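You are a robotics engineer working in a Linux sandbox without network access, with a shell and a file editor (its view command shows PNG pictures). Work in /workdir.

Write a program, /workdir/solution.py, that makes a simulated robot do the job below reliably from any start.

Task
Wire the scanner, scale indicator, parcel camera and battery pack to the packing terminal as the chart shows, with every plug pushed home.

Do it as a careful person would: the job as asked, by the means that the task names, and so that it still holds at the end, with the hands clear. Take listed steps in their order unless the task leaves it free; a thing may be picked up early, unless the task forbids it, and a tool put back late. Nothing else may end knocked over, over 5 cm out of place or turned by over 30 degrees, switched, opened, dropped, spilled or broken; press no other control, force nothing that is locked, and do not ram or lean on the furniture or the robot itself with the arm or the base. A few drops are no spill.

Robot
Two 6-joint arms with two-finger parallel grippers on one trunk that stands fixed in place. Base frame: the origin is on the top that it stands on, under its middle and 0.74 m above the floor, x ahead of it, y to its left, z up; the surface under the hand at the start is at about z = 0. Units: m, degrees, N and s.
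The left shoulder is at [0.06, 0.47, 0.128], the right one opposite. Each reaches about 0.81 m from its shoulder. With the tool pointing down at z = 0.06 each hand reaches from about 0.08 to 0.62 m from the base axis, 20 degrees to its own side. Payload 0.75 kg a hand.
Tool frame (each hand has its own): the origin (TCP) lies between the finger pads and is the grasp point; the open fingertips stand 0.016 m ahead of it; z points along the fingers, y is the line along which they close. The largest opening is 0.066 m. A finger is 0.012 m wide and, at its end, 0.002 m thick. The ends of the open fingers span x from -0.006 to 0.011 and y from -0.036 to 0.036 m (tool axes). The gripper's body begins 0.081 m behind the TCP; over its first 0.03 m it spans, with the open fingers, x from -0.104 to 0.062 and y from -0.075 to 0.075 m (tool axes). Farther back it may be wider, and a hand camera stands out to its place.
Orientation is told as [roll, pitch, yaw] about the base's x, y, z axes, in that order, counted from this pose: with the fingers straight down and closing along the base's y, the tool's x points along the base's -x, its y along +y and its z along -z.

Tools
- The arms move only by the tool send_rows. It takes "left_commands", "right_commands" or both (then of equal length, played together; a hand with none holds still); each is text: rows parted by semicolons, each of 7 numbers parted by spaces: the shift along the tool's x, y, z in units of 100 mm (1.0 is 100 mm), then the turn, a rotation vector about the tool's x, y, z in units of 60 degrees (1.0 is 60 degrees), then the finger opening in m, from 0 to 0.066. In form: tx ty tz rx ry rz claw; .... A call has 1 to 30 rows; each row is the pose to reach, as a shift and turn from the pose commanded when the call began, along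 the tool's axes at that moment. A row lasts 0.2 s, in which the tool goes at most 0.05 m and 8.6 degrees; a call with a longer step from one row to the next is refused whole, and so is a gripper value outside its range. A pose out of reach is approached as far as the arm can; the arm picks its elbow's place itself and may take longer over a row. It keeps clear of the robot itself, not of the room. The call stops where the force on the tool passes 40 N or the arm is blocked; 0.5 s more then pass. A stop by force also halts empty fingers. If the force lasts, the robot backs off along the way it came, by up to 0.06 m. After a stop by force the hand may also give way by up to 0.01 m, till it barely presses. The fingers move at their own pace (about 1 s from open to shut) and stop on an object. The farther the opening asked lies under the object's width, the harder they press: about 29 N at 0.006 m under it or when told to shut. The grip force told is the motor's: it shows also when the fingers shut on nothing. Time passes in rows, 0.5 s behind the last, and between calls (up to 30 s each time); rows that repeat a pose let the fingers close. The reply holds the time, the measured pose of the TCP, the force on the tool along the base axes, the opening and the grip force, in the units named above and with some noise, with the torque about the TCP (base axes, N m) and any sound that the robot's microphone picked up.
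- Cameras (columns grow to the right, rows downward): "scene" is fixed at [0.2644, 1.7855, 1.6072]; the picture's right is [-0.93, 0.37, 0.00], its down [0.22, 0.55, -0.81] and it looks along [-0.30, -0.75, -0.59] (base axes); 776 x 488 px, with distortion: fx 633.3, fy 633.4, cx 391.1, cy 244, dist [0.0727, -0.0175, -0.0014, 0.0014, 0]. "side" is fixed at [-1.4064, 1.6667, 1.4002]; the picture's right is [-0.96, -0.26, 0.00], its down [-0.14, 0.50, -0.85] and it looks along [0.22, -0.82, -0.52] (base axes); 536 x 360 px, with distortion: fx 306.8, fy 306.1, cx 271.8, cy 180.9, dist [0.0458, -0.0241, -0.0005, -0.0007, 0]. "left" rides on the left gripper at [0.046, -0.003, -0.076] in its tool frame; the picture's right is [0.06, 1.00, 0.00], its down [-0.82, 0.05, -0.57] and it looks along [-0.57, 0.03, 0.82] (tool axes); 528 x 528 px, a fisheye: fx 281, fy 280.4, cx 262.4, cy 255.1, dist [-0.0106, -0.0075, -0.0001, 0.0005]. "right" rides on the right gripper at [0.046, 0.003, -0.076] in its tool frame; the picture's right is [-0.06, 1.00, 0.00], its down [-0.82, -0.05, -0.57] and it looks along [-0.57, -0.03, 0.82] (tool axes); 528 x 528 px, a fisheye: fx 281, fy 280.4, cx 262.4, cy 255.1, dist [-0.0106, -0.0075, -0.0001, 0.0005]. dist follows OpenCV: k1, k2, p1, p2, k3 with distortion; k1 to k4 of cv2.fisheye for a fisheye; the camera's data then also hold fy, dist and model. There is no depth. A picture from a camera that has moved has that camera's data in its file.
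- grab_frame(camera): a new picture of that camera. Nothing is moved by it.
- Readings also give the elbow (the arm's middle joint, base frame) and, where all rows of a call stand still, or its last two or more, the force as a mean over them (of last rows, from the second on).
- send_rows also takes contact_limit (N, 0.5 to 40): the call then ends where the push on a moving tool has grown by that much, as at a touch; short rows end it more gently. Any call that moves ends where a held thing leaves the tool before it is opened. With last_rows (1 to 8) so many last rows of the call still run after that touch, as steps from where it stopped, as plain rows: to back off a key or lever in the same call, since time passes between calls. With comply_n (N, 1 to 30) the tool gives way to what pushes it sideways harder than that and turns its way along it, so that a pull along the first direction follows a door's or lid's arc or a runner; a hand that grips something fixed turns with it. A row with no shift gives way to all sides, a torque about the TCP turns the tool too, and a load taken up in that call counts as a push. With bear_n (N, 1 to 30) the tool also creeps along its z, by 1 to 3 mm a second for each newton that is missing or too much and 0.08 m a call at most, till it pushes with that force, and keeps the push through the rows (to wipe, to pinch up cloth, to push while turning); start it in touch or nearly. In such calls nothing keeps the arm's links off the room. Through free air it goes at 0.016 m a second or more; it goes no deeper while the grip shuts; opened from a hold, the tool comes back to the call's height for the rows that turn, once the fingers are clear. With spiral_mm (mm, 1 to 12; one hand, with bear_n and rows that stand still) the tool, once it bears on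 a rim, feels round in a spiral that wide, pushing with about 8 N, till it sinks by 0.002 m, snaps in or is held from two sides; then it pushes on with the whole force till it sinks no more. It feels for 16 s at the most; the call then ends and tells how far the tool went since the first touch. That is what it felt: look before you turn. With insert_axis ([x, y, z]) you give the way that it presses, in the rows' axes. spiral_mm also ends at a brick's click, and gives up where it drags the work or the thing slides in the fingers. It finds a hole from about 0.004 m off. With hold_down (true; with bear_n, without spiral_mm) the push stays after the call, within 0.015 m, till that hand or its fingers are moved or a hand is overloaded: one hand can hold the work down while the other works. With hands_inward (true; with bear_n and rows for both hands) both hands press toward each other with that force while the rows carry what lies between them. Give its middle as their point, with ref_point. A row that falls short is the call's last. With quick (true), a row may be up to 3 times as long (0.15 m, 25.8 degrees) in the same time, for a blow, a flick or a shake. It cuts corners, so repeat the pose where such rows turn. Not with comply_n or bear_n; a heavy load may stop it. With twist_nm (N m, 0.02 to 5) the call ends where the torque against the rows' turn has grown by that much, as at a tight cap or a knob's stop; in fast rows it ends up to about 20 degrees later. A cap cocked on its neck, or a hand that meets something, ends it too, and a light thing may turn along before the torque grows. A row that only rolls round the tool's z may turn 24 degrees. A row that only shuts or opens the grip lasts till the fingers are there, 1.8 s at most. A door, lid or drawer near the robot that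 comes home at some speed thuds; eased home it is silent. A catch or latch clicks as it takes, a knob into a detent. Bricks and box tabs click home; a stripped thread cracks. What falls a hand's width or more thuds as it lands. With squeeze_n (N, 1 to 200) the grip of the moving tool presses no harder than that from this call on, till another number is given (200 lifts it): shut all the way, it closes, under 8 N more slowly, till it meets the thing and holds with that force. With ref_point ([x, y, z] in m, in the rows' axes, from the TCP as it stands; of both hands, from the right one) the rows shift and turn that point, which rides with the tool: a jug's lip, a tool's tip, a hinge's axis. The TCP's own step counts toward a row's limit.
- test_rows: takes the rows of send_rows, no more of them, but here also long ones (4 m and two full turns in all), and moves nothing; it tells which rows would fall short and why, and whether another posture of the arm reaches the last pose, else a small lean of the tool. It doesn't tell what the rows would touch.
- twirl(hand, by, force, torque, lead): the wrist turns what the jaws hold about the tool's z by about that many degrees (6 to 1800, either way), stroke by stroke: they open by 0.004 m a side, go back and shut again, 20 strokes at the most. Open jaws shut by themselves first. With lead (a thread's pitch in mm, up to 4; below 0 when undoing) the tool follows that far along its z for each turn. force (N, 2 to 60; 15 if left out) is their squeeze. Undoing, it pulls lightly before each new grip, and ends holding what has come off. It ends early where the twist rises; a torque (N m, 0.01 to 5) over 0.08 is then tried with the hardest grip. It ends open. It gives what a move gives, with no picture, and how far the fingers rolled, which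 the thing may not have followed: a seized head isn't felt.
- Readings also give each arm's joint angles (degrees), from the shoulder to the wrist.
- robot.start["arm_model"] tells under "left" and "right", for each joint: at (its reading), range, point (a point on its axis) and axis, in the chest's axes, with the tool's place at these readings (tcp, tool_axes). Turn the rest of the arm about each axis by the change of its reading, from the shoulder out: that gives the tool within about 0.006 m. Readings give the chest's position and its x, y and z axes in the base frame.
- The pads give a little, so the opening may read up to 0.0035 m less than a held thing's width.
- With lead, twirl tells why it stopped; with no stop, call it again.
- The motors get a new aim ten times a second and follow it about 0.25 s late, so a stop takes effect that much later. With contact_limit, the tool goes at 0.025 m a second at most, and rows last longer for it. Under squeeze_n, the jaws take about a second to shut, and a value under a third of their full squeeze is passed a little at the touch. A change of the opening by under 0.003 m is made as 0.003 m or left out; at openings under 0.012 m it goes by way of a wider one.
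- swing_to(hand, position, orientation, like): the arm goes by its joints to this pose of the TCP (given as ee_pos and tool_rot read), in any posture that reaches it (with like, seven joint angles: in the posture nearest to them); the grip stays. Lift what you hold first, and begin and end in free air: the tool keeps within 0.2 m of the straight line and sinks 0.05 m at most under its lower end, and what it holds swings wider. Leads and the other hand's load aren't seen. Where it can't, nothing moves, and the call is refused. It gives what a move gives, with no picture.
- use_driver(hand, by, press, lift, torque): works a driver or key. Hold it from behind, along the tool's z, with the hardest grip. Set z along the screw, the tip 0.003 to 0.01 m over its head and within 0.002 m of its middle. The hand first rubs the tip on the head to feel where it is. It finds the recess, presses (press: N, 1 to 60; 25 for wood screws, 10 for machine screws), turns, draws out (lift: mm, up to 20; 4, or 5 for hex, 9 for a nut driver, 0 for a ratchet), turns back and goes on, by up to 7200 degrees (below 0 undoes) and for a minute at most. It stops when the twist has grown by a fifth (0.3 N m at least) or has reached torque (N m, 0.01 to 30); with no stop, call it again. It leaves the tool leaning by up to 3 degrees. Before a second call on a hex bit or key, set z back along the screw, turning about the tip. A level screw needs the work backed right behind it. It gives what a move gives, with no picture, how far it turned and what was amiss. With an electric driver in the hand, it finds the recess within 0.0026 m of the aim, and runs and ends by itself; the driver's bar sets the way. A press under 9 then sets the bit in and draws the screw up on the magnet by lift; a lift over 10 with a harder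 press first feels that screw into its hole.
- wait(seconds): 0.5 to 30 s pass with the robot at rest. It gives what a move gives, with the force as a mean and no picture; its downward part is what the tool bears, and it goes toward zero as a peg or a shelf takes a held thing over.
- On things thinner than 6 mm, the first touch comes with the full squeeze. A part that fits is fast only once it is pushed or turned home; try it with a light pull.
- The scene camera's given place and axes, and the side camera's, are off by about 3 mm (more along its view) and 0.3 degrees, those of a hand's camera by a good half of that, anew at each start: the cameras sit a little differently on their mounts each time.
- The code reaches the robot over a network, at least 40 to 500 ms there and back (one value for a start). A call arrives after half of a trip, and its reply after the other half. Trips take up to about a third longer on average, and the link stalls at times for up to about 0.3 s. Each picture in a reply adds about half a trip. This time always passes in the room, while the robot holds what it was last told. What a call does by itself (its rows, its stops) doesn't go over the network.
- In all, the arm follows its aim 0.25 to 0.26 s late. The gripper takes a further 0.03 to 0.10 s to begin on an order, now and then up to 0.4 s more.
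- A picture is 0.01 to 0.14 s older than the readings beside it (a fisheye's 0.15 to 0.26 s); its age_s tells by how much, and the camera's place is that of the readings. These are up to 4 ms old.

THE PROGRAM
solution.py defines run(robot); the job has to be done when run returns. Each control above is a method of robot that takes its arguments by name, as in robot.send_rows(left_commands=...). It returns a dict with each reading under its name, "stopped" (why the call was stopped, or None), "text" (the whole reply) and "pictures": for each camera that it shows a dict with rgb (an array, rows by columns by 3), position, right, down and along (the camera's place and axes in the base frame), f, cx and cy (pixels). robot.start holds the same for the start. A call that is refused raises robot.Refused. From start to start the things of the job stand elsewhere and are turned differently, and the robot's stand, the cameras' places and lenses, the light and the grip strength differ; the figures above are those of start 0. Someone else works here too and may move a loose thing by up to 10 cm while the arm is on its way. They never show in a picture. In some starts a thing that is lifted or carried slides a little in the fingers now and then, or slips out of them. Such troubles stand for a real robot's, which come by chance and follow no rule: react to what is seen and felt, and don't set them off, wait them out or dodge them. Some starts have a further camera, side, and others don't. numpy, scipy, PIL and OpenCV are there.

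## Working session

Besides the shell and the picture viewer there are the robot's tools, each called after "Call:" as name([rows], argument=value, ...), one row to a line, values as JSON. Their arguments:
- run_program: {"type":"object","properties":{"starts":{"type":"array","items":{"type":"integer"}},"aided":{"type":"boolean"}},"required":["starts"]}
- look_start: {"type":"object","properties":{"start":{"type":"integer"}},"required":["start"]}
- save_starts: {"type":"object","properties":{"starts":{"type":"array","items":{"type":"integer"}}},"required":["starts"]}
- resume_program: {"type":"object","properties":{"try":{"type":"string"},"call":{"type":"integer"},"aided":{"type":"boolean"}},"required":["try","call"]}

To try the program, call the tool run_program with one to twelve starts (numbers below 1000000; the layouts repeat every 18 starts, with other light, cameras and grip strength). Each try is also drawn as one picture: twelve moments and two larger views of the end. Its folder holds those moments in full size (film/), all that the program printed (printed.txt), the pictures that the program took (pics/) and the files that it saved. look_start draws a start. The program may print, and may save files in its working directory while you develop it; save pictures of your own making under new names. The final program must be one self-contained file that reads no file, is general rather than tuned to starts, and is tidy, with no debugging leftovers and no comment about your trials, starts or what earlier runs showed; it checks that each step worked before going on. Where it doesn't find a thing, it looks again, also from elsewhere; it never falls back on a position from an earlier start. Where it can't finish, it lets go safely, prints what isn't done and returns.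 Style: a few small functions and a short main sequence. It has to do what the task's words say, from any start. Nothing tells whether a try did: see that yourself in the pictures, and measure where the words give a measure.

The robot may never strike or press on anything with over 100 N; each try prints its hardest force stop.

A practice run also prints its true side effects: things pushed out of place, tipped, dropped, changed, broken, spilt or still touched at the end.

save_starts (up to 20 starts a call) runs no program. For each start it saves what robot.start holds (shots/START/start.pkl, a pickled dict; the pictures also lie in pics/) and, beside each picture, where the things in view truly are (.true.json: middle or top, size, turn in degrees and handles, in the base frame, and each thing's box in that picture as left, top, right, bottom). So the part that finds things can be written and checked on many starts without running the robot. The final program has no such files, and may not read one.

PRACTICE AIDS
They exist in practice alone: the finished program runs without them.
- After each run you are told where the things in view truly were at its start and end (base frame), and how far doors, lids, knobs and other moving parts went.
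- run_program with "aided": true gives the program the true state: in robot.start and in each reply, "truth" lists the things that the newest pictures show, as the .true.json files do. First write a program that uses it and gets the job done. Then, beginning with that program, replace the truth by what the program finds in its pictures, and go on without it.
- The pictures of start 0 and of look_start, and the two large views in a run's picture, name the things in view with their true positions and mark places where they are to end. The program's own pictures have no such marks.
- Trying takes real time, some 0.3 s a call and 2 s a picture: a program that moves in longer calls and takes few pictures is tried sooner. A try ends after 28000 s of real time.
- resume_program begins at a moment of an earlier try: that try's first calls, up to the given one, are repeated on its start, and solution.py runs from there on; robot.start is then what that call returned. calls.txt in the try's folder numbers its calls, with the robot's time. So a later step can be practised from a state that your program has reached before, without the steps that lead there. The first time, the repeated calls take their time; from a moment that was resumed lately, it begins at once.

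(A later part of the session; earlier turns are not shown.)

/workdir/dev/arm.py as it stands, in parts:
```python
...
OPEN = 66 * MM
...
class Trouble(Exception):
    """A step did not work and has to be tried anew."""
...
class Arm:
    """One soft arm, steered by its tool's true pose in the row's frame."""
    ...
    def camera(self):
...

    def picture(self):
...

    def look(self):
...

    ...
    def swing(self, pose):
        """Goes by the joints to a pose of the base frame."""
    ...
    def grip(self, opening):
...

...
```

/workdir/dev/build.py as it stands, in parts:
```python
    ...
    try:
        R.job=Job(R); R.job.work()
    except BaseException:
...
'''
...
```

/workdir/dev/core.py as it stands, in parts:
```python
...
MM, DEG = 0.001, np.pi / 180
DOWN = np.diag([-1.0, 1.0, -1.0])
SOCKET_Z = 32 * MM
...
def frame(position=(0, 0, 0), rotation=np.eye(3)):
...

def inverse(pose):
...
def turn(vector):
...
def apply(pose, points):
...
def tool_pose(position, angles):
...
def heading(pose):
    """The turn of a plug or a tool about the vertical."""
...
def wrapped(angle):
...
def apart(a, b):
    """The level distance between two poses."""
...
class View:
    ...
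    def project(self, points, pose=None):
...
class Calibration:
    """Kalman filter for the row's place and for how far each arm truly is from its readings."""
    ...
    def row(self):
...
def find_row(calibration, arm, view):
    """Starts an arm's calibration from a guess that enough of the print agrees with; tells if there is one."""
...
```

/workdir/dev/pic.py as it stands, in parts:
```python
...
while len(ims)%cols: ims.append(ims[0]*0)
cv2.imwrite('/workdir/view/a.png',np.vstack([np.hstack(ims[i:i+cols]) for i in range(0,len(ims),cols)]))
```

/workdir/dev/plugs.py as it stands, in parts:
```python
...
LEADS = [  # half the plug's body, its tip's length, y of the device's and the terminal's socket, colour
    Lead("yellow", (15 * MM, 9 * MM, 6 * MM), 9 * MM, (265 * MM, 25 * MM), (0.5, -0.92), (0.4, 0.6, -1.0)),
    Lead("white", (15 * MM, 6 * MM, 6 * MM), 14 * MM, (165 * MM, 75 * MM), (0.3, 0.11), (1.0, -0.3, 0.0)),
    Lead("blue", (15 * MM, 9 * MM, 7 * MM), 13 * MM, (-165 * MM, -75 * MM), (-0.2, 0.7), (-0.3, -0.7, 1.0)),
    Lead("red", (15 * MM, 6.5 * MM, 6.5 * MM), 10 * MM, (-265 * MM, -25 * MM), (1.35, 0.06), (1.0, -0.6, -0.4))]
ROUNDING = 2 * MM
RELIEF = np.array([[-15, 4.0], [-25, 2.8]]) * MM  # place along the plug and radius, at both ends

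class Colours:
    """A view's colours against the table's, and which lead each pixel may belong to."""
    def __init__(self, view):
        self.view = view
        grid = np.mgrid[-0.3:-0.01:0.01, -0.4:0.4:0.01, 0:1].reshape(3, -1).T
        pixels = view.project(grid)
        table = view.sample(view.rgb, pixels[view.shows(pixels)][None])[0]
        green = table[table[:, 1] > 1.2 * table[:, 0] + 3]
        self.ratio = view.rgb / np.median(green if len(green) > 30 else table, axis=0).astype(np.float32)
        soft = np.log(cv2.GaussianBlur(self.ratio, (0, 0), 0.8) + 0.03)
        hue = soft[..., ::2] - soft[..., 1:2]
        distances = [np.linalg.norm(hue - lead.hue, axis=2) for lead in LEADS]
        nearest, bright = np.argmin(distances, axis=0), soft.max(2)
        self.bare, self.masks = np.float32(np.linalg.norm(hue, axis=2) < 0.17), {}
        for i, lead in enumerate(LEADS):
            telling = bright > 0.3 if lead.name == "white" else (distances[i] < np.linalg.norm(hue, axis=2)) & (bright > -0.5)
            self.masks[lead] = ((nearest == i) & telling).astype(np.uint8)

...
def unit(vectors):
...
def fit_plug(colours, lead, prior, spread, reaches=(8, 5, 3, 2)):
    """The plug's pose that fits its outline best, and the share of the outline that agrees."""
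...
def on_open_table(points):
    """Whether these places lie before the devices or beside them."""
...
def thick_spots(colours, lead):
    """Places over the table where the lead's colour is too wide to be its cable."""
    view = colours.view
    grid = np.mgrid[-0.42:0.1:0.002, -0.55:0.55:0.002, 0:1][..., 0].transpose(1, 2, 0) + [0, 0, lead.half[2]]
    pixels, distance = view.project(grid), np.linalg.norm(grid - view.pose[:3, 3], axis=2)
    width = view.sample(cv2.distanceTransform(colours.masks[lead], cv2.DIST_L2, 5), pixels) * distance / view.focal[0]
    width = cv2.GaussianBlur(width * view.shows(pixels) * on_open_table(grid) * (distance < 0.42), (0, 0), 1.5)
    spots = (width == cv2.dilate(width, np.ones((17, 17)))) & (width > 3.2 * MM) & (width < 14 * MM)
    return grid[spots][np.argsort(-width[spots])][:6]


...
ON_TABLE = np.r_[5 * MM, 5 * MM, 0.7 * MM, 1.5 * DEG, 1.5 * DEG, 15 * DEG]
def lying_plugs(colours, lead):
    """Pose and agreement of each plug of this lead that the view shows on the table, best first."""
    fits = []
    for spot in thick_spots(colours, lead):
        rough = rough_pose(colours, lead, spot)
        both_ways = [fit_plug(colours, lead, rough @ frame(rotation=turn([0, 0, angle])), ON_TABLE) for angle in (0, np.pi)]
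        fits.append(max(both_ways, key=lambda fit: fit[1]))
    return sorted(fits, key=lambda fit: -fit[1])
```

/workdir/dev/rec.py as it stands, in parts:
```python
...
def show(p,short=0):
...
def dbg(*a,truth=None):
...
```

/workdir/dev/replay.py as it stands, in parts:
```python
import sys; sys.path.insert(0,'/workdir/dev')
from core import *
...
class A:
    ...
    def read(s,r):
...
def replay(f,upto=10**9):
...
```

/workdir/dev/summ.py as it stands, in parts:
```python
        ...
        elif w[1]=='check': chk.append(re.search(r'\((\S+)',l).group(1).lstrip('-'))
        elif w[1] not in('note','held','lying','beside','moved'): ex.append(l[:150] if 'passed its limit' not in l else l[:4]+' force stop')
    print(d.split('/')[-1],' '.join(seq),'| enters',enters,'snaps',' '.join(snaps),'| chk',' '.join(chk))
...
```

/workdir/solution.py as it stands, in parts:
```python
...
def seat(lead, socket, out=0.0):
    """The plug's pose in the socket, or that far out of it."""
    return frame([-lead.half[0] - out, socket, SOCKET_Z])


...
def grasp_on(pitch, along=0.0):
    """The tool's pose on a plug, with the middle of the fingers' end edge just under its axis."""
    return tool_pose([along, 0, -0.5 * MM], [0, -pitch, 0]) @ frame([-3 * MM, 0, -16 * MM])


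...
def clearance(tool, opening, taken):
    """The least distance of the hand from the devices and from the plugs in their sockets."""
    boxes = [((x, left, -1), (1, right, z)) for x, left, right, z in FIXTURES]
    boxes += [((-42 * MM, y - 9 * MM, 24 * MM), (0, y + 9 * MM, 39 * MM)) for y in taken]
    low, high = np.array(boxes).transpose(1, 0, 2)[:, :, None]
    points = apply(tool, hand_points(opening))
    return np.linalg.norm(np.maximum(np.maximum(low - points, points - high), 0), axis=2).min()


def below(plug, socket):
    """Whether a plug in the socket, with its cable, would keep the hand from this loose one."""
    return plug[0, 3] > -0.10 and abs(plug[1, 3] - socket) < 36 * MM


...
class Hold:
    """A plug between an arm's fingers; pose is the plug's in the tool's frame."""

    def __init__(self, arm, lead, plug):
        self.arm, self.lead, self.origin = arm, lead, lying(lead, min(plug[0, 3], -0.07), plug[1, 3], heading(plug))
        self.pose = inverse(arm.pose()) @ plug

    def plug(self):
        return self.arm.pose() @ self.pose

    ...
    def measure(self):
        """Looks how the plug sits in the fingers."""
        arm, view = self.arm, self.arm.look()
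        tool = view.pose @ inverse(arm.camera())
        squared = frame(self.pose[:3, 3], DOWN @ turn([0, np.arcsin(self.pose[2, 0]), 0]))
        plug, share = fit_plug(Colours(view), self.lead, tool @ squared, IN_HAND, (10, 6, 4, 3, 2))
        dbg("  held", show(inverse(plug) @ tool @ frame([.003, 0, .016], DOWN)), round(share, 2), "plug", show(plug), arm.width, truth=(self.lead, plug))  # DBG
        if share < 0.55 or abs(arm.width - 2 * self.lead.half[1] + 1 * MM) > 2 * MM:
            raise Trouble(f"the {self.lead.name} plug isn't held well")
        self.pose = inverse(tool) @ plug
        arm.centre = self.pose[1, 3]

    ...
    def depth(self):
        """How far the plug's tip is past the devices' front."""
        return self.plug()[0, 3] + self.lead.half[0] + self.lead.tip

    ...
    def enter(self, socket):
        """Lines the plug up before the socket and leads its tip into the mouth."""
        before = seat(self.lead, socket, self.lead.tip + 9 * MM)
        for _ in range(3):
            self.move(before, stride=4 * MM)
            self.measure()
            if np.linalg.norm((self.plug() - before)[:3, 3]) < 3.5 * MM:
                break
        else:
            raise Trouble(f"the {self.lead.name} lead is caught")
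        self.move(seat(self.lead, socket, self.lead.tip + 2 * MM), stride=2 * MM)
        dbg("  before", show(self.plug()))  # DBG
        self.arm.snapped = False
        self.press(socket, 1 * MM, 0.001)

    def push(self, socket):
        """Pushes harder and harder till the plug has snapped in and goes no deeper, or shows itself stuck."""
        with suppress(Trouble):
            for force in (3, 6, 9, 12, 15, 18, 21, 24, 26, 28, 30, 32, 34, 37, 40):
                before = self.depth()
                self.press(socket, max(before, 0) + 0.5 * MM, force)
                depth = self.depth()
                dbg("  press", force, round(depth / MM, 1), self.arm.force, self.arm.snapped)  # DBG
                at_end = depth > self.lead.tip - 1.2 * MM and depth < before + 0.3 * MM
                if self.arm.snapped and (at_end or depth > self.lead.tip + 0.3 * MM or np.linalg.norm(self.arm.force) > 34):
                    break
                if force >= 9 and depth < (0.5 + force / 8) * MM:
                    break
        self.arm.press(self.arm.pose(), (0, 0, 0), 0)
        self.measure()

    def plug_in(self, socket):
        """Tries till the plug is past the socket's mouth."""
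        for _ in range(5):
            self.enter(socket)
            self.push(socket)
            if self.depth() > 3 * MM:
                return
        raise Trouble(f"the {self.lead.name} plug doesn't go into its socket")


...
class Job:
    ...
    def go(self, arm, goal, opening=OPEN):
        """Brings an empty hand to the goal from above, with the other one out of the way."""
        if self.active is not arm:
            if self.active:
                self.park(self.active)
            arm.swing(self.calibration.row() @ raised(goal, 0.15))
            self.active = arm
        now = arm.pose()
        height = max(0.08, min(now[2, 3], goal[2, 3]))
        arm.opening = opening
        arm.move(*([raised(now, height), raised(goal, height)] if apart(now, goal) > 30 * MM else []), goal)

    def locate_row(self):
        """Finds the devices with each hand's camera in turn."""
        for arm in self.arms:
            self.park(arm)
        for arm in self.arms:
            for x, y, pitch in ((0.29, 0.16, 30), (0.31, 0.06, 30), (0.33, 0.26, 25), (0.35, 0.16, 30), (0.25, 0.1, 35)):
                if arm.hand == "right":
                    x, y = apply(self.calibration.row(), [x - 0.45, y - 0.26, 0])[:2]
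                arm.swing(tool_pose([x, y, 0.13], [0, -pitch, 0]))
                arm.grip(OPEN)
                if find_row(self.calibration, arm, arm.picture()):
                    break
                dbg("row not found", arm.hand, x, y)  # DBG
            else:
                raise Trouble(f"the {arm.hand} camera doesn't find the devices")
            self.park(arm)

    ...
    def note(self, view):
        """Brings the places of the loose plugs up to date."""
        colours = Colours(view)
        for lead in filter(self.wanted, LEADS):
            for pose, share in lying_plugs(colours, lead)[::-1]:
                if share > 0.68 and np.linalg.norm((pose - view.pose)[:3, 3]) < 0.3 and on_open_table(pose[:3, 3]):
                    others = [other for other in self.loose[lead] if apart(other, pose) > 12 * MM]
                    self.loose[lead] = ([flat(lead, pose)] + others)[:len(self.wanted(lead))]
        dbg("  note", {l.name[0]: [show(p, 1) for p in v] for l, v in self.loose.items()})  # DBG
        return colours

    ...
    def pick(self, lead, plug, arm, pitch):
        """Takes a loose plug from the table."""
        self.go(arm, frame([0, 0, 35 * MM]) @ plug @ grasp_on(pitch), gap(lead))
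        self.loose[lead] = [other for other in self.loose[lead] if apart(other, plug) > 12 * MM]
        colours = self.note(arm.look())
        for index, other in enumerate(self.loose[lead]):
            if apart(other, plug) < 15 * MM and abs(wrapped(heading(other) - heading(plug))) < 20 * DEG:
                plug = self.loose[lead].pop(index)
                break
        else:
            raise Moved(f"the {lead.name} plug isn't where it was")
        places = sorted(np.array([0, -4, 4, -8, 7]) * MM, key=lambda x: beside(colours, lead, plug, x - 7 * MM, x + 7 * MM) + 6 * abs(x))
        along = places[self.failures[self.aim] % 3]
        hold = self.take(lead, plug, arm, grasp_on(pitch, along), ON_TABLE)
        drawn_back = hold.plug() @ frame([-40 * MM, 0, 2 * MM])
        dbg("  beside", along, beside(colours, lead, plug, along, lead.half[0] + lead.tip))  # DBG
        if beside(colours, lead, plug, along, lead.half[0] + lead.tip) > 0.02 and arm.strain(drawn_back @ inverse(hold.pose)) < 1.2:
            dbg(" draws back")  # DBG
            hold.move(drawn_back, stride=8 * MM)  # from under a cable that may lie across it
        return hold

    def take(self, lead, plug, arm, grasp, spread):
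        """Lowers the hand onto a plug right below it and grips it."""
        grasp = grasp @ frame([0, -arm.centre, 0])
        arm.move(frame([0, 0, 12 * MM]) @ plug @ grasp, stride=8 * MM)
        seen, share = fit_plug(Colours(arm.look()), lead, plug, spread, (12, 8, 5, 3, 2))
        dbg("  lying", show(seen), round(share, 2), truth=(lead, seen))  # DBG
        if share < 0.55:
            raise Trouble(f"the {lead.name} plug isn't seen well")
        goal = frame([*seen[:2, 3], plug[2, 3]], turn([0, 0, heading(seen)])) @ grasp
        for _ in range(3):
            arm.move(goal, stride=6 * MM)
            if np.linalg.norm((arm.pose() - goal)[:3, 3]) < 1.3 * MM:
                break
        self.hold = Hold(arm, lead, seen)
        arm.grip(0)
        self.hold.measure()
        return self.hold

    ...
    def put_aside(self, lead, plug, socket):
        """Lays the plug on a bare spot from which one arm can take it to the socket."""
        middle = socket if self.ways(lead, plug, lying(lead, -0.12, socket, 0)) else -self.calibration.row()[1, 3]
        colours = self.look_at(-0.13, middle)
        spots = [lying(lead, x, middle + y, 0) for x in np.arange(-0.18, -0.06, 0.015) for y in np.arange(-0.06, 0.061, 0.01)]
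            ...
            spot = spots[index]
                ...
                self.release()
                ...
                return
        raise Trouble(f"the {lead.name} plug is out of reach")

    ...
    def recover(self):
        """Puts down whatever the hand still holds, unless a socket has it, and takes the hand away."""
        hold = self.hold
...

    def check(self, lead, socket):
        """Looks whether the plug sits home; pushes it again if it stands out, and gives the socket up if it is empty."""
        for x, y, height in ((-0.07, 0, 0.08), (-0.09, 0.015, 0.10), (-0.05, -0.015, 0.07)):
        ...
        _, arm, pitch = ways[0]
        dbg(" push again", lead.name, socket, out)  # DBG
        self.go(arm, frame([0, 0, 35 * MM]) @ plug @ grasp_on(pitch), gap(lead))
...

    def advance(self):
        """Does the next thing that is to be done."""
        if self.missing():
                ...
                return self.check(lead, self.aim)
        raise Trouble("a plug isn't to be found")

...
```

```bash
cd /workdir; cp dev/job.py dev/job_v2.py; cp dev/plugs.py dev/plugs_v2.py
python - <<'E'
import re
s=open('dev/plugs.py').read()
s=s.replace("self.masks[lead] = ((nearest == i) & telling).astype(np.uint8)","self.masks[lead.name] = ((nearest == i) & telling).astype(np.uint8)")
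s=s.replace("colours.masks[lead]","colours.masks[lead.name]")
s=s.replace("fits.append(max(both_ways, key=lambda fit: fit[1]))","fits.append(max(both_ways, key=lambda fit: fit[1] + 0.04 * fit[0][0, 0]))")
s=s.replace('''ROUNDING = 2 * MM
''','''SOCKETS = {socket: lead for lead in LEADS for socket in lead.sockets}
CABLE_LENGTH, CABLE_RADIUS = 0.36, 2 * MM
ROUNDING = 2 * MM
''')
s+='''

def cable_behind(colours, lead, plug):
    """Places on the cable of a lying plug, 10 mm apart and heading toward it, as far as it can be followed."""
    ridge = cv2.GaussianBlur(np.float32(colours.masks[lead.name]), (0, 0), 2.0)
    stretch = np.outer([0, 3, 6], [MM, 0, 0])
    paths = [(0.0, [frame([*plug[:2, 3], CABLE_RADIUS], turn([0, 0, heading(plug) + angle])) @ frame([-20 * MM, 0, 0])], [])
             for angle in np.radians([0, -12, 12, 180])]
    for _ in range(14):
        grown = []
        for (score, places, seen), bend in product(paths, np.radians([0, -8, 8, -17, 17, -28, 28])):
            place = places[-1] @ frame(rotation=turn([0, 0, bend])) @ frame([-10 * MM, 0, 0])
            share = colours.share(ridge, [apply(place, stretch)])[0]
            grown.append((score + share - 0.6 * bend ** 2, places + [place], seen + [share > 0.4]))
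        paths = sorted(grown, key=lambda path: -path[0])[:25]
    _, places, seen = paths[0]
    lost = next((i for i in range(len(seen)) if not any(seen[i:i + 3])), len(seen))
    return [(10 * MM * i, place) for i, place in enumerate(places[1:lost + 1]) if seen[i]]
'''
open('dev/plugs.py','w').write(s)
E
cat > dev/job.py <<'E'
from arm import *
from collections import Counter
from contextlib import suppress
from itertools import permutations
from rec import dbg, show  # DBG
# ---------------------------------------------------------------- grasps

IN_HAND = np.r_[3 * MM, 2 * MM, 3 * MM, 0.5 * DEG, 8 * DEG, 0.5 * DEG]
IN_SOCKET = np.r_[5 * MM, 1 * MM, 0.3 * MM, 1 * DEG, 1 * DEG, 1 * DEG]
FINGERTIP = np.array([3, 0, 16]) * MM  # the middle of the fingers' end edge in the tool's frame
FIXTURES = np.array([  # boxes that the hands keep off: x from, y from, y to, z to (mm)
    (0, -305, 305, 64), (3, 232, 298, 130), (15, 128, 202, 100), (8, -190, -140, 125)]) * MM


def flat(lead, pose):
    return lying(lead, pose[0, 3], pose[1, 3], heading(pose))


def seat(lead, socket, out=0.0):
    """The plug's pose in the socket, or that far out of it."""
    return frame([-lead.half[0] - out, socket, SOCKET_Z])


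def above(pose, height):
    return frame([0, 0, height]) @ pose


def raised(pose, height, back=0.07):
    """The pose, moved to at least that height and that far from the devices."""
    return frame([min(-back - pose[0, 3], 0), 0, max(height - pose[2, 3], 0)]) @ pose


def gap(lead):
    return 2 * lead.half[1] + 14 * MM


def grasp_on(pitch, along=0.0):
    """The tool's pose on a plug, with the middle of the fingers' end edge just under its axis."""
    return tool_pose([along, 0, -0.5 * MM], [0, -pitch, 0]) @ frame(-FINGERTIP)


@lru_cache(None)
def hand_points(opening):
    fingers = [(x, side * (opening / 2 / MM + thick), z) for side in (-1, 1) for z, xs, thicks in (
        (16, (-2, 8), (2,)), (0, (-9, 11), (1, 8)), (-20, (-17, 0, 15), (3, 16)), (-40, (-25, 0, 20), (5, 23)),
        (-55, (-31, 0, 29), (6, 25))) for x in xs for thick in thicks]
    rail = product((-38, 28), np.linspace(-78, 78, 9), (-72, -100))
    housings = [(x, y, z) for x, z in ((-97, -89), (-62, -108), (-122, -118), (50, -72), (60, -86)) for y in (-22, 0, 22)]
    return np.array(fingers + list(rail) + housings) * MM


def clearance(tool, opening, taken):
    """The least distance of the hand from the devices and from the plugs in their sockets."""
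    boxes = [((x, left, -1), (1, right, z)) for x, left, right, z in FIXTURES]
    boxes += [((-42 * MM, y - 9 * MM, 24 * MM), (0, y + 9 * MM, 39 * MM)) for y in taken]
    low, high = np.array(boxes).transpose(1, 0, 2)[:, :, None]
    points = apply(tool, hand_points(opening))
    return np.linalg.norm(np.maximum(np.maximum(low - points, points - high), 0), axis=2).min()


def below(plug, socket):
    """Whether a plug in the socket, with its cable, would keep the hand from this loose one."""
    return abs(plug[1, 3] - socket) < 36 * MM


def crowding(colours, lead, plug, start, end):
    """How much of the room beside and over this stretch of a plug is taken up by cables or other plugs."""
    stretch, (_, width, height) = np.linspace(start, end, 16), lead.half
    sides = product(stretch, np.outer((-1, 1), np.array([3, 5, 7, 9]) * MM + width).ravel(), (0, 4 * MM))
    top = product(stretch, np.linspace(-width, width, 7), [height + CABLE_RADIUS])
    leads = sum(colours.masks.values())
    return (colours.share(leads, [apply(plug, list(sides))])[0]
            + colours.share(leads - colours.masks[lead.name], [apply(plug, list(top))])[0])


def clutter(colours, lead, spot):
    """The share of the table round this spot that isn't seen to be free for the lead's plug."""
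    footprint = np.array(list(product(np.linspace(-35, 30, 14), np.linspace(-18, 18, 10), [-3]))) * MM
    return 1 - colours.share(np.maximum(colours.bare, colours.masks[lead.name]), [apply(spot, footprint)])[0]


# ---------------------------------------------------------------- handling a plug

class Hold:
    """A plug between an arm's fingers; pose is the plug's in the tool's frame."""

    def __init__(self, arm, lead, plug):
        self.arm, self.lead, self.origin = arm, lead, raised(flat(lead, plug), 0)
        self.pose = inverse(arm.pose()) @ plug

    def plug(self):
        return self.arm.pose() @ self.pose

    def depth(self):
        """How far the plug's tip is past the devices' front."""
        return self.plug()[0, 3] + self.lead.half[0] + self.lead.tip

    def overlap(self):
        """How far down the plug's sides the fingers reach."""
        return self.lead.half[2] - apply(inverse(self.pose), FINGERTIP)[2]

    def move(self, *goals, stride):
        self.arm.move(*[goal @ inverse(self.pose) for goal in goals], stride=stride)

    def measure(self):
        """Looks how the plug sits in the fingers."""
        arm, view = self.arm, self.arm.look()
        tool = view.pose @ inverse(arm.camera())
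        squared = frame(self.pose[:3, 3], DOWN @ turn([0, np.arcsin(self.pose[2, 0]), 0]))
        plug, share = fit_plug(Colours(view), self.lead, tool @ squared, IN_HAND, (10, 6, 4, 3, 2))
        dbg("  held", show(inverse(plug) @ tool @ frame([.003, 0, .016], DOWN)), round(share, 2), "plug", show(plug), arm.width, truth=(self.lead, plug))  # DBG
        if share < 0.55 or abs(arm.width - 2 * self.lead.half[1] + 1 * MM) > 2 * MM:
            raise Trouble(f"the {self.lead.name} plug isn't held well")
        self.pose = inverse(tool) @ plug
        arm.centre = self.pose[1, 3]

    def carry(self, goal):
        now = self.plug()
        self.move(above(now, 12 * MM), raised(now, 0.055, 0.06), raised(goal, 0.055, 0.06), goal, stride=15 * MM)

    def lay(self, goal):
        self.carry(above(goal, 10 * MM))
        self.measure()
        self.move(above(goal, 0.5 * MM), stride=5 * MM)

    def press(self, socket, depth, force):
        tip = apply(self.pose, [self.lead.half[0] + self.lead.tip, 0, 0])
        self.arm.press(seat(self.lead, socket, self.lead.tip - depth) @ inverse(self.pose), tip, force)

    def enter(self, socket):
        """Lines the plug up before the socket and leads its tip into the mouth."""
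        before = seat(self.lead, socket, self.lead.tip + 9 * MM)
        for _ in range(6):
            self.move(before, stride=4 * MM)
            self.measure()
            if np.linalg.norm((self.plug() - before)[:3, 3]) < 3.5 * MM:
                break
        else:
            raise Trouble(f"the {self.lead.name} lead is caught")
        self.move(seat(self.lead, socket, self.lead.tip + 2 * MM), stride=2 * MM)
        dbg("  before", show(self.plug()))  # DBG
        self.arm.snapped = False
        self.press(socket, 1 * MM, 0.001)

    def push(self, socket):
        """Pushes harder and harder till the plug has snapped in and goes no deeper, or shows itself stuck."""
        with suppress(Trouble):
            for force in (3, 6, 9, 12, 15, 18, 21, 24, 26, 28, 30, 32, 34, 37, 40):
                before = self.depth()
                self.press(socket, max(before, 0) + 0.5 * MM, force)
                depth = self.depth()
                dbg("  press", force, round(depth / MM, 1), self.arm.force, self.arm.snapped)  # DBG
                at_end = depth > self.lead.tip - 1.2 * MM and depth < before + 0.3 * MM
                if self.arm.snapped and (at_end or depth > self.lead.tip + 0.3 * MM or np.linalg.norm(self.arm.force) > 34):
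                    break
                if force >= 9 and depth < (0.5 + force / 8) * MM:
                    break
        self.arm.press(self.arm.pose(), (0, 0, 0), 0)
        self.measure()

    def plug_in(self, socket):
        """Tries till the plug is past the socket's mouth."""
        self.carry(seat(self.lead, socket, self.lead.tip + 15 * MM))
        self.measure()
        for _ in range(5):
            self.enter(socket)
            self.push(socket)
            if self.depth() > 3 * MM:
                return
        raise Trouble(f"the {self.lead.name} plug doesn't go into its socket")


# ---------------------------------------------------------------- both hands

class Hands:
    """The two arms, of which one at a time works over the table."""

    def __init__(self, robot):
        self.calibration = Calibration()
        self.arms = [Arm(robot, hand, self.calibration) for hand in ("left", "right")]
        self.active = self.hold = None

    def park(self, arm):
        side = np.sign(arm.chain.points[0, 1])
        if arm is self.active:
            with suppress(Trouble):
                arm.move(raised(arm.pose(), 0.14))
        arm.opening = OPEN
        arm.swing(tool_pose([0.30, 0.38 * side, 0.25], [0, -10, -10 * side]))
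        if arm is self.active:
            self.active = None

    def go(self, arm, goal, opening=OPEN):
        """Brings an empty hand to the goal from above, with the other one out of the way."""
        if self.active is not arm:
            if self.active:
                self.park(self.active)
            self.active = arm
            arm.swing(self.calibration.row() @ raised(goal, 0.15))
        now = arm.pose()
        height = max(0.08, min(now[2, 3], goal[2, 3]))
        arm.opening = opening
        arm.move(*([raised(now, height), raised(goal, height)] if apart(now, goal) > 30 * MM else []), goal)

    def locate_row(self):
        """Finds the devices with each hand's camera in turn."""
        for arm in self.arms:
            self.park(arm)
        for arm in self.arms:
            for x, y, pitch in ((0.29, 0.16, 30), (0.31, 0.06, 30), (0.33, 0.26, 25), (0.35, 0.16, 30), (0.25, 0.1, 35)):
                if arm.hand == "right":
                    x, y = apply(self.calibration.row(), [x - 0.45, y - 0.26, 0])[:2]
                with suppress(Trouble):
                    arm.swing(tool_pose([x, y, 0.13], [0, -pitch, 0]))
                    arm.grip(OPEN)
                    if find_row(self.calibration, arm, arm.picture()):
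                        break
                dbg("row not found", arm.hand, x, y)  # DBG
            else:
                raise Trouble(f"the {arm.hand} camera doesn't find the devices")
            self.park(arm)

    def look_at(self, x, y, height=0.11, pitches=(5, 15, 25)):
        """A picture of this part of the table, by the arm that gets there best."""
        def cost(choice):
            arm, pitch, yaw = choice
            return (arm.strain(tool_pose([x, y, height], [0, -pitch, yaw]))
                    + 0.2 * (arm is not self.active) + abs(pitch - pitches[0]) / 200 + abs(yaw) / 300)

        arm, pitch, yaw = min(product(self.arms, pitches, (0, -20, 20)), key=cost)
        if cost((arm, pitch, yaw)) > 1.3:
            raise Trouble("neither hand can look there")
        self.go(arm, tool_pose([x, y, height], [0, -pitch, yaw]))
        return Colours(arm.look())

    def way(self, lead, plug, goal, taken):
        """The best arm and pitch with which to take the plug to the goal, or None."""
        found = []
        for arm, pitch in product(self.arms, (22, 15, 30, 38, 5)):
            tools = [pose @ grasp_on(pitch) for pose in (plug, goal)]
            room = min(clearance(tool, gap(lead), taken) for tool in tools)
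            strain = max(arm.strain(tool) for tool in tools) if room > 2 * MM else np.inf
            if strain < 1:
                found.append((strain + abs(pitch - 22) / 40 + max(1 - room / (8 * MM), 0) + 0.1 * (arm is not self.active), arm, pitch))
        return min(found, key=lambda way: way[0])[1:] if found else None

    def take(self, lead, plug, grasp, spread):
        """Lowers the hand onto a plug right below it and grips it."""
        arm = self.active
        grasp = grasp @ frame([0, -arm.centre, 0])
        arm.move(above(plug, 12 * MM) @ grasp, stride=8 * MM)
        seen, share = fit_plug(Colours(arm.look()), lead, plug, spread, (12, 8, 5, 3, 2))
        dbg("  lying", show(seen), round(share, 2), truth=(lead, seen))  # DBG
        if share < 0.55:
            raise Trouble(f"the {lead.name} plug isn't seen well")
        goal = frame([*seen[:2, 3], plug[2, 3]], turn([0, 0, heading(seen)])) @ grasp
        for _ in range(3):
            arm.move(goal, stride=6 * MM)
            if np.linalg.norm((arm.pose() - goal)[:3, 3]) < 1.3 * MM:
                break
        self.hold = Hold(arm, lead, seen)
        arm.grip(0)
        self.hold.measure()
        return self.hold

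    def release(self, lead):
        arm, self.hold = self.active, None
        with suppress(Trouble):
            arm.grip(gap(lead))
        arm.move(frame([-15 * MM, 0, 35 * MM]) @ arm.pose(), stride=12 * MM)

    def drag(self, cable, place, goal, arm, pitch):
        """Pinches a cable on the table and draws it to the goal."""
        grasp = above(grasp_on(pitch), -CABLE_RADIUS)
        self.go(arm, above(place, 35 * MM) @ grasp, gap(cable))
        for height in (10 * MM, 0):
            arm.look()
            arm.move(above(place, height) @ grasp, stride=6 * MM)
        arm.grip(0)
        dbg("  pinched", show(arm.pose() @ frame(FINGERTIP, DOWN)), arm.width, arm.force)  # DBG
        arm.look()  # DBG
        with suppress(Trouble):
            arm.move(above(place, 5 * MM) @ grasp, above(goal, 5 * MM) @ grasp, stride=8 * MM)
        arm.look()  # DBG
        self.release(cable)


# ---------------------------------------------------------------- the job

Move = namedtuple("Move", "lead plug socket")


class Job:
    """What is known of the plugs and sockets, and the steps that get the plugs home."""

    def __init__(self, hands):
        self.hands, self.aim, self.failures = hands, None, Counter()
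        self.loose, self.unclear, self.awkward = {lead: [] for lead in LEADS}, [], []
        self.taken, self.snapped, self.home = set(), set(), set()

    def wanted(self, lead):
        return sorted(socket for socket in lead.sockets if socket not in self.taken)

    def missing(self):
        return [lead for lead in LEADS if len(self.loose[lead]) < len(self.wanted(lead))]

    def way(self, lead, plug, goal):
        return self.hands.way(lead, plug, goal, self.taken)

    def forget(self, lead, plug):
        self.loose[lead] = [other for other in self.loose[lead] if apart(other, plug) > 12 * MM]

    def note(self, colours):
        """Brings the places of the loose plugs up to date."""
        for lead in filter(self.wanted, LEADS):
            body = np.outer([-10, -5, 0, 5, 10], [MM, 0, 0])
            self.loose[lead] = [plug for plug in self.loose[lead] if colours.share(colours.bare, [apply(plug, body)])[0] < 0.7]
            for pose, share in lying_plugs(colours, lead)[::-1]:
                if np.linalg.norm((pose - colours.view.pose)[:3, 3]) > 0.3 or not on_open_table(pose[:3, 3]):
                    continue
                if share > 0.68:
                    self.forget(lead, pose)
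                    self.loose[lead] = [flat(lead, pose), *self.loose[lead]][:len(self.wanted(lead))]
                elif share > 0.35:
                    self.unclear.append((share, lead, flat(lead, pose)))
        dbg("  note", {l.name[0]: [show(p, 1) for p in v] for l, v in self.loose.items() if v})  # DBG
        return colours

    def look_at(self, x, y):
        return self.note(self.hands.look_at(x, y))

    def survey(self):
        """Looks over the table till all loose plugs are found; failing that, goes by what looks most like one."""
        leads, self.unclear = self.missing(), []
        centre = np.mean([lead.sockets for lead in leads])
        first = np.linspace(-0.29, 0.27, 6) if len(leads) > 2 else centre + np.array([0, 0.09, -0.09])
        across = sorted(np.arange(-0.4, 0.41, 0.08), key=lambda y: abs(y - centre))
        for y, x in [*product(first, [-0.13]), *product(across, (-0.08, -0.2))]:
            if self.missing():
                with suppress(Trouble):
                    self.look_at(x, y)
        for _, lead, pose in sorted(self.unclear, key=lambda guess: -guess[0]):
            if lead in self.missing() and all(apart(pose, other) > 25 * MM for other in self.loose[lead]):
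                dbg(" unclear", lead.name, show(pose), _)  # DBG
                self.loose[lead].append(pose)
                self.awkward.append(pose)

    def pick(self, lead, plug, arm, pitch):
        """Takes a loose plug from the table; till that has worked, its place counts as awkward."""
        tries = self.failures[self.aim]
        self.awkward.append(plug)
        self.hands.go(arm, above(plug, 35 * MM) @ grasp_on(pitch), gap(lead))
        self.forget(lead, plug)
        colours = self.note(Colours(arm.look()))
        seen = [other for other in self.loose[lead] if apart(other, plug) < 15 * MM]
        if not seen or abs(wrapped(heading(seen[0]) - heading(plug))) > 20 * DEG:
            raise Trouble(f"the {lead.name} plug isn't where it was")
        plug = seen[0]
        crowded = {x: crowding(colours, lead, plug, x - 7 * MM, x + 7 * MM) for x in np.array([0, -4, 4, -8, 7]) * MM}
        along = sorted(crowded, key=lambda x: crowded[x] + 6 * abs(x))[tries // 2 % 3]
        dbg("  crowd", along, [round(float(c), 2) for c in crowded.values()])  # DBG
        if crowded[along] > 0.08 + 0.04 * tries:
            raise Trouble(f"a cable lies too near the {lead.name} plug")
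        self.forget(lead, plug)
        hold = self.hands.take(lead, plug, grasp_on(pitch, along), ON_TABLE)
        if hold.overlap() < 2.5 * MM:
            raise Trouble(f"the fingers don't get down on the {lead.name} plug")
        self.awkward.clear()
        drawn_back = hold.plug() @ frame([-40 * MM, 0, 2 * MM])
        if crowding(colours, lead, plug, along, lead.half[0] + lead.tip) > 0.04 and arm.strain(drawn_back @ inverse(hold.pose)) < 1.2:
            dbg(" draws back")  # DBG
            hold.move(drawn_back, stride=8 * MM)  # from under a cable that may lie across it
        return hold

    def drawback(self, move, spot):
        """How bad it is to leave the move's plug at this spot, for the sockets that come first and for other plugs."""
        earlier = [socket for socket in SOCKETS if socket in self.taken or abs(socket) >= abs(move.socket)]
        others = [plug for plugs in self.loose.values() for plug in plugs if apart(plug, move.plug) > 12 * MM]
        return (0.6 * sum(below(spot, socket) for socket in earlier if socket != move.socket)
                + 0.6 * any(apart(spot, plug) < 40 * MM for plug in others) + 3 * apart(spot, move.plug))

    def put_aside(self, move, onward):
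        """Lays the plug on a bare spot out of the way; with onward, where one arm can take it on to its socket."""
        lead, plug, socket = move

        def best(xs, ys, cost):
            for spot in sorted((lying(lead, x, y, 0) for x, y in product(xs, ys)), key=cost):
                if self.way(lead, plug, spot) and (not onward or self.way(lead, spot, seat(lead, socket))):
                    return spot
            raise Trouble(f"the {lead.name} plug is out of reach")

        y = best([-0.11], np.arange(-0.345, 0.35, 0.02), lambda spot: self.drawback(move, spot))[1, 3]
        colours = self.look_at(-0.13, y)
        spot = best(np.arange(-0.17, -0.07, 0.015), y + np.arange(-0.04, 0.041, 0.01),
                    lambda spot: self.drawback(move, spot) + 2 * clutter(colours, lead, spot) + 3 * abs(spot[1, 3] - y))
        dbg(" aside", show(spot), round(self.drawback(move, spot), 2), round(clutter(colours, lead, spot), 2))  # DBG
        self.pick(lead, plug, *self.way(lead, plug, spot)).lay(spot)
        self.hands.release(lead)
        self.loose[lead].insert(0, spot)

    def tug(self, move):
        """Draws a plug that the fingers can't get at out into the open by its cable."""
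        lead, plug, _ = move
        cable, options = lead._replace(half=(0, CABLE_RADIUS, CABLE_RADIUS)), []
        self.awkward.clear()
        colours = self.look_at(np.clip(plug[0, 3] - 0.04, -0.2, -0.11), plug[1, 3])
        for (length, place), angle, far in product(cable_behind(colours, lead, plug), np.radians([0, -30, 30, -55, 55]), (0.05, 0.075)):
            pull = frame(turn([0, 0, angle]) @ unit((place - plug)[:3, 3] * [1, 1, 0]) * far)
            place = place @ frame(rotation=turn([0, 0, np.pi * (place[0, 0] < 0)]))
            if all(apart(pull @ place, seat(lead, socket)) + length < 0.9 * CABLE_LENGTH for socket in self.taken & set(lead.sockets)):
                cost = (6 * crowding(colours, cable, place, -12 * MM, 12 * MM) + 4 * length + 0.2 * abs(angle)
                        + 2 * clutter(colours, lead, pull @ plug) + 0.5 * self.drawback(move, pull @ plug))
                options.append((cost, place, pull @ place))
        for _, place, goal in sorted(options, key=lambda option: option[0]):
            way = self.way(cable, place, goal)
            if way:
                dbg(" tug", lead.name, show(plug, 1), show(place, 1), show(goal, 1), round(_, 2), way[0].hand, way[1])  # DBG
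                self.forget(lead, plug)
                self.hands.drag(cable, place, goal, *way)
                self.look_at(max(goal[0, 3], -0.2), (goal + plug)[1, 3] / 2)
                return
        raise Trouble(f"the {lead.name} cable can't be got at")

    def next_move(self):
        """The move whose turn it is, from the outer sockets inward, and the moves whose plugs lie in its way."""
        moves = []
        for lead, plugs in self.loose.items():
            pairings = [list(zip(plugs, sockets)) for sockets in permutations(self.wanted(lead))]
            pairs = min(pairings, key=lambda pairs: sum((plug[1, 3] - socket) ** 2 for plug, socket in pairs))
            moves += [Move(lead, plug, socket) for plug, socket in pairs]

        def hindering(move):
            return [other for other in moves if other is not move and below(other.plug, move.socket)]

        def rank(move):
            return self.failures[move.socket] // 5, -abs(move.socket), len(hindering(move)), abs(move.socket - (self.aim or 0))

        if not moves:
            raise Trouble("a plug isn't to be found")
        return min(moves, key=rank), hindering(min(moves, key=rank))

    def leave_in(self, lead, socket):
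        self.taken.add(socket)
        if self.hands.active.snapped:
            self.snapped.add(socket)
        self.loose[lead] = self.loose[lead][:len(self.wanted(lead))]
        self.hands.release(lead)

    def wire(self):
        """Plugs in the next plug, or does what has to come before that."""
        self.home.clear()
        self.look_at(-0.13, self.next_move()[0].socket)
        if self.missing():
            self.survey()
        move, hindering = self.next_move()
        self.aim = move.socket
        aside = bool(hindering) and self.shifted[self.aim] < 3
        lead, plug, socket = move = hindering[0] if aside else move
        way = self.way(lead, plug, seat(lead, socket))
        dbg(lead.name, show(plug), socket, aside, way and (way[0].hand, way[1]))  # DBG
        if any(apart(plug, other) < 8 * MM for other in self.awkward) or not self.way(lead, plug, plug):
            self.tug(move)
        elif aside or not way:
            self.shifted[self.aim] += aside
            self.put_aside(move, onward=not aside)
        else:
            self.pick(lead, plug, *way).plug_in(socket)
            self.leave_in(lead, socket)

    def check(self, socket):
        """Looks whether the plug sits home; pushes it again if it stands out, and gives the socket up if it is empty."""
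        lead, self.aim = SOCKETS[socket], socket
        for x, y, height in ((-0.07, 0, 0.08), (-0.09, 0.015, 0.10), (-0.05, -0.015, 0.07)):
            colours = self.hands.look_at(x, socket + y, height, (15, 25))
            plug, share = max((fit_plug(colours, lead, seat(lead, socket, out), IN_SOCKET) for out in (0, 7 * MM)), key=lambda fit: fit[1])
            dbg("  check", lead.name, show(plug), round(share, 2), truth=(lead, plug))  # DBG
            if share > 0.6:
                out = -plug[0, 3] - lead.half[0]
                return self.home.add(socket) if out < 2 * MM and socket in self.snapped else self.push_again(lead, socket, out)
        self.taken.discard(socket)
        self.snapped.discard(socket)

    def push_again(self, lead, socket, out):
        plug = seat(lead, socket, out)
        way = self.hands.way(lead, plug, seat(lead, socket), self.taken - {socket})
        dbg(" push again", lead.name, socket, out)  # DBG
        if not way:
            raise Trouble(f"the {lead.name} plug is out of reach")
        arm, pitch = way
        self.hands.go(arm, above(plug, 35 * MM) @ grasp_on(pitch), gap(lead))
        arm.snapped = socket in self.snapped
        hold = self.hands.take(lead, plug, grasp_on(pitch, -3 * MM), IN_SOCKET)
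        hold.push(socket)
        arm.snapped |= hold.depth() > lead.tip - 1 * MM
        self.leave_in(lead, socket)

    def advance(self):
        """Does the next thing that is to be done."""
        if self.missing():
            self.survey()
        if any(self.loose.values()) or self.taken == self.home:
            self.wire()
        else:
            self.check(min(self.taken - self.home, key=lambda socket: (self.failures[socket] // 5, socket)))

    def recover(self):
        """Puts down whatever the hand still holds, unless a socket has it, and takes the hand away."""
        hold = self.hands.hold
        if hold:
            lead, plug, lifted = hold.lead, hold.plug(), hold.plug()[2, 3] > 18 * MM
            self.loose[lead] = []
            socket = min(lead.sockets, key=lambda socket: abs(socket - plug[1, 3]))
            if lifted and hold.depth() > 3 * MM and abs(socket - plug[1, 3]) < 4 * MM:
                self.taken.add(socket)
            elif lifted and hold.arm.width > 8 * MM:
                with suppress(Trouble):
                    hold.move(raised(plug, 0, 0.045), stride=8 * MM)
                    hold.carry(above(hold.origin, 3 * MM))
            with suppress(Trouble):
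                self.hands.release(lead)
        if self.hands.active:
            with suppress(Trouble):
                self.hands.park(self.hands.active)

    def work(self):
        """Goes on till all plugs are seen to be home, or till too much has failed."""
        for _ in range(80):
            if len(self.home) == len(SOCKETS) or sum(self.failures.values()) > 30:
                break
            try:
                self.advance()
            except Trouble as trouble:
                print("Trying anew:", trouble)
                dbg("TROUBLE", trouble)  # DBG
                self.failures[self.aim] += 1
                self.recover()
                if sum(self.failures.values()) > 10: break  # DBG
        self.recover()
        dbg("END", len(self.home), dict(self.failures))  # DBG
E
sed -i 's/self.hands, self.aim, self.failures = hands, None, Counter()/self.hands, self.aim, self.failures, self.shifted = hands, None, Counter(), Counter()/' dev/job.py
python - <<'E'
s=open('/workdir/dev/build.py').read()
s=s.replace("R.job=Job(R); R.job.work()","R.job=H=Hands(R); H.locate_row(); Job(H).work()")
open('/workdir/dev/build.py','w').write(s)
s=open('/workdir/dev/summ.py').read()
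s=s.replace("'beside','moved'","'beside','moved','crowd'").replace("ex[:14]","ex[:22]")
open('/workdir/dev/summ.py','w').write(s)
E
cat > dev/ttug.py <<'E'
import sys; sys.path.insert(0,'/workdir/dev')
from replay import *
from job import *
import re
ims=[]
for run,call,name,x,y,h in [('018_start12',237,'blue',-24,-38,-40),('018_start12',207,'blue',-74,-61,-46),('018_start12',135,'blue',-38,-9,-16),('018_start16',171,'yellow',-149,141,-50)]:
    out,cal,arms=replay(f'/workdir/runs/{run}/log.pkl',call); v=out[-1][2]; c=Colours(v); lead=[l for l in LEADS if l.name==name][0]
    plug=lying(lead,x*MM,y*MM,h*DEG); t=time.time(); P=cable_behind(c,lead,plug); print(time.time()-t)
    cable=lead._replace(half=(0,2*MM,2*MM))
    print([(round(l*1e3),round(float(crowding(c,cable,p,-.012,.012)),2)) for l,p in P])
    im=(255*(v.rgb/255)**.75).astype(np.uint8).copy()
    for l,p in P:
        a,b=v.project(apply(p,[[0,-.009,0],[0,.009,0]])).round().astype(int); cv2.line(im,tuple(map(int,a)),tuple(map(int,b)),(255,0,255),1)
    ims.append(im[::-1,::-1,::-1][90:])
cv2.imwrite('/workdir/view/a.png',np.vstack([np.hstack(ims[:2]),np.hstack(ims[2:])]))
E
python dev/ttug.py
```

```text
0.09946870803833008
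[(10, 0.11), (20, 0.04), (30, 0.02), (60, 0.03), (70, 0.15), (80, 0.37), (90, 0.36), (100, 0.24), (110, 0.35), (130, 0.31)]
0.09815073013305664
[(0, 0.46), (10, 0.1), (20, 0.22), (30, 0.28), (40, 0.22)]
0.09850096702575684
[]
0.10097217559814453
[(0, 0.21), (10, 0.19), (20, 0.17), (30, 0.14), (40, 0.14), (50, 0.16), (60, 0.23), (70, 0.19), (80, 0.15), (90, 0.22), (100, 0.39), (110, 0.71), (120, 0.71), (130, 0.55)]
```

View /workdir/view/a.png

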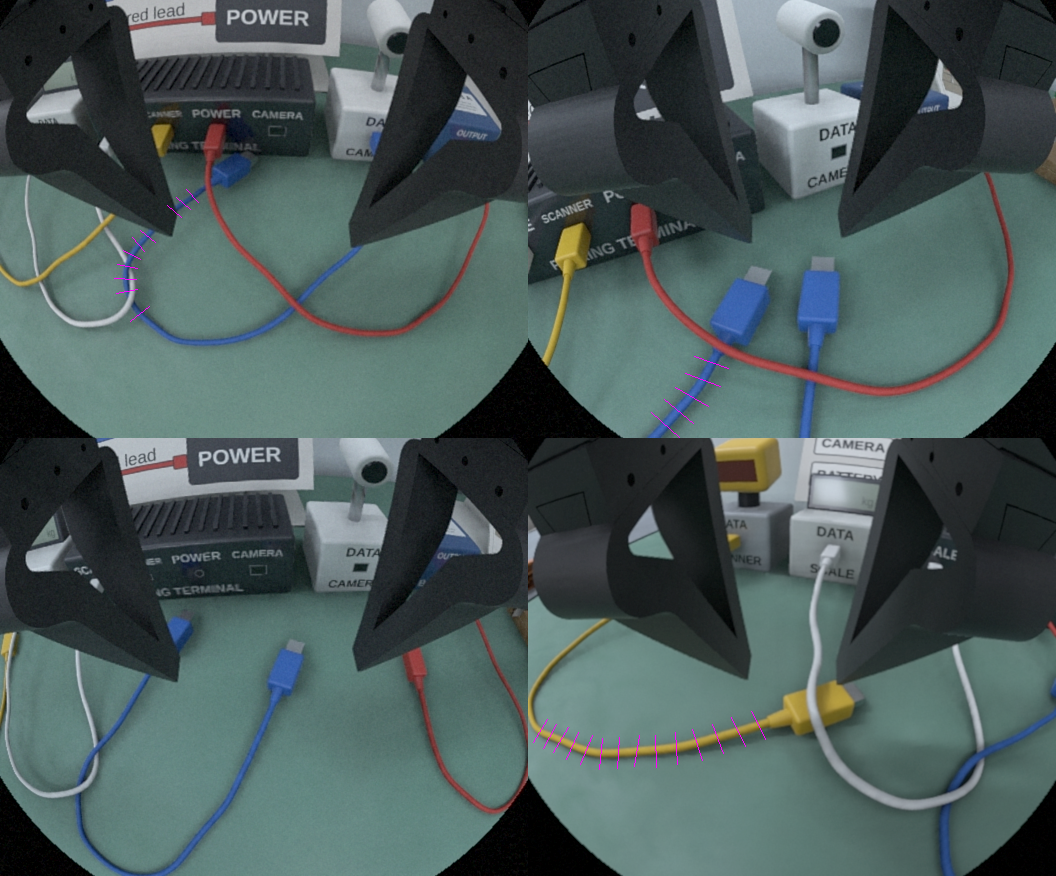

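```bash
cd /workdir; python - <<'E'
s=open('dev/job.py').read()
s=s.replace('''def clutter(colours, lead, spot):
    """The share of the table round this spot that isn't seen to be free for the lead's plug."""
    footprint = np.array(list(product(np.linspace(-35, 30, 14), np.linspace(-18, 18, 10), [-3]))) * MM
''','''def clutter(colours, lead, spot):
    """The share of the table round this spot that isn't seen to be free for the lead's plug or cable."""
    length, width = lead.half[0] + 16 * MM, lead.half[1] + 11 * MM
    footprint = list(product(np.linspace(-length, length, 14), np.linspace(-width, width, 10), [0]))
''')
s=s.replace('''        return self.note(self.hands.look_at(x, y))
''','''        """Takes note of the plugs round this place, from a somewhat different side after each failure."""
        angle = 2.4 * sum(self.failures.values())
        return self.note(self.hands.look_at(x + 0.01 * (np.cos(angle) - 1), y + 0.025 * np.sin(angle)))
''')
s=s.replace("self.look_at(np.clip(plug[0, 3] - 0.04, -0.2, -0.11), plug[1, 3])","self.look_at(np.clip(plug[0, 3], -0.2, -0.07), plug[1, 3])")
s=s.replace("6 * crowding(colours, cable, place, -12 * MM, 12 * MM)","6 * clutter(colours, cable, place)")
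open('dev/job.py','w').write(s)
E
python dev/build.py dev; python -c "import solution"; python -m pyflakes solution.py 2>/dev/null | head
```

```text
(no output)
```

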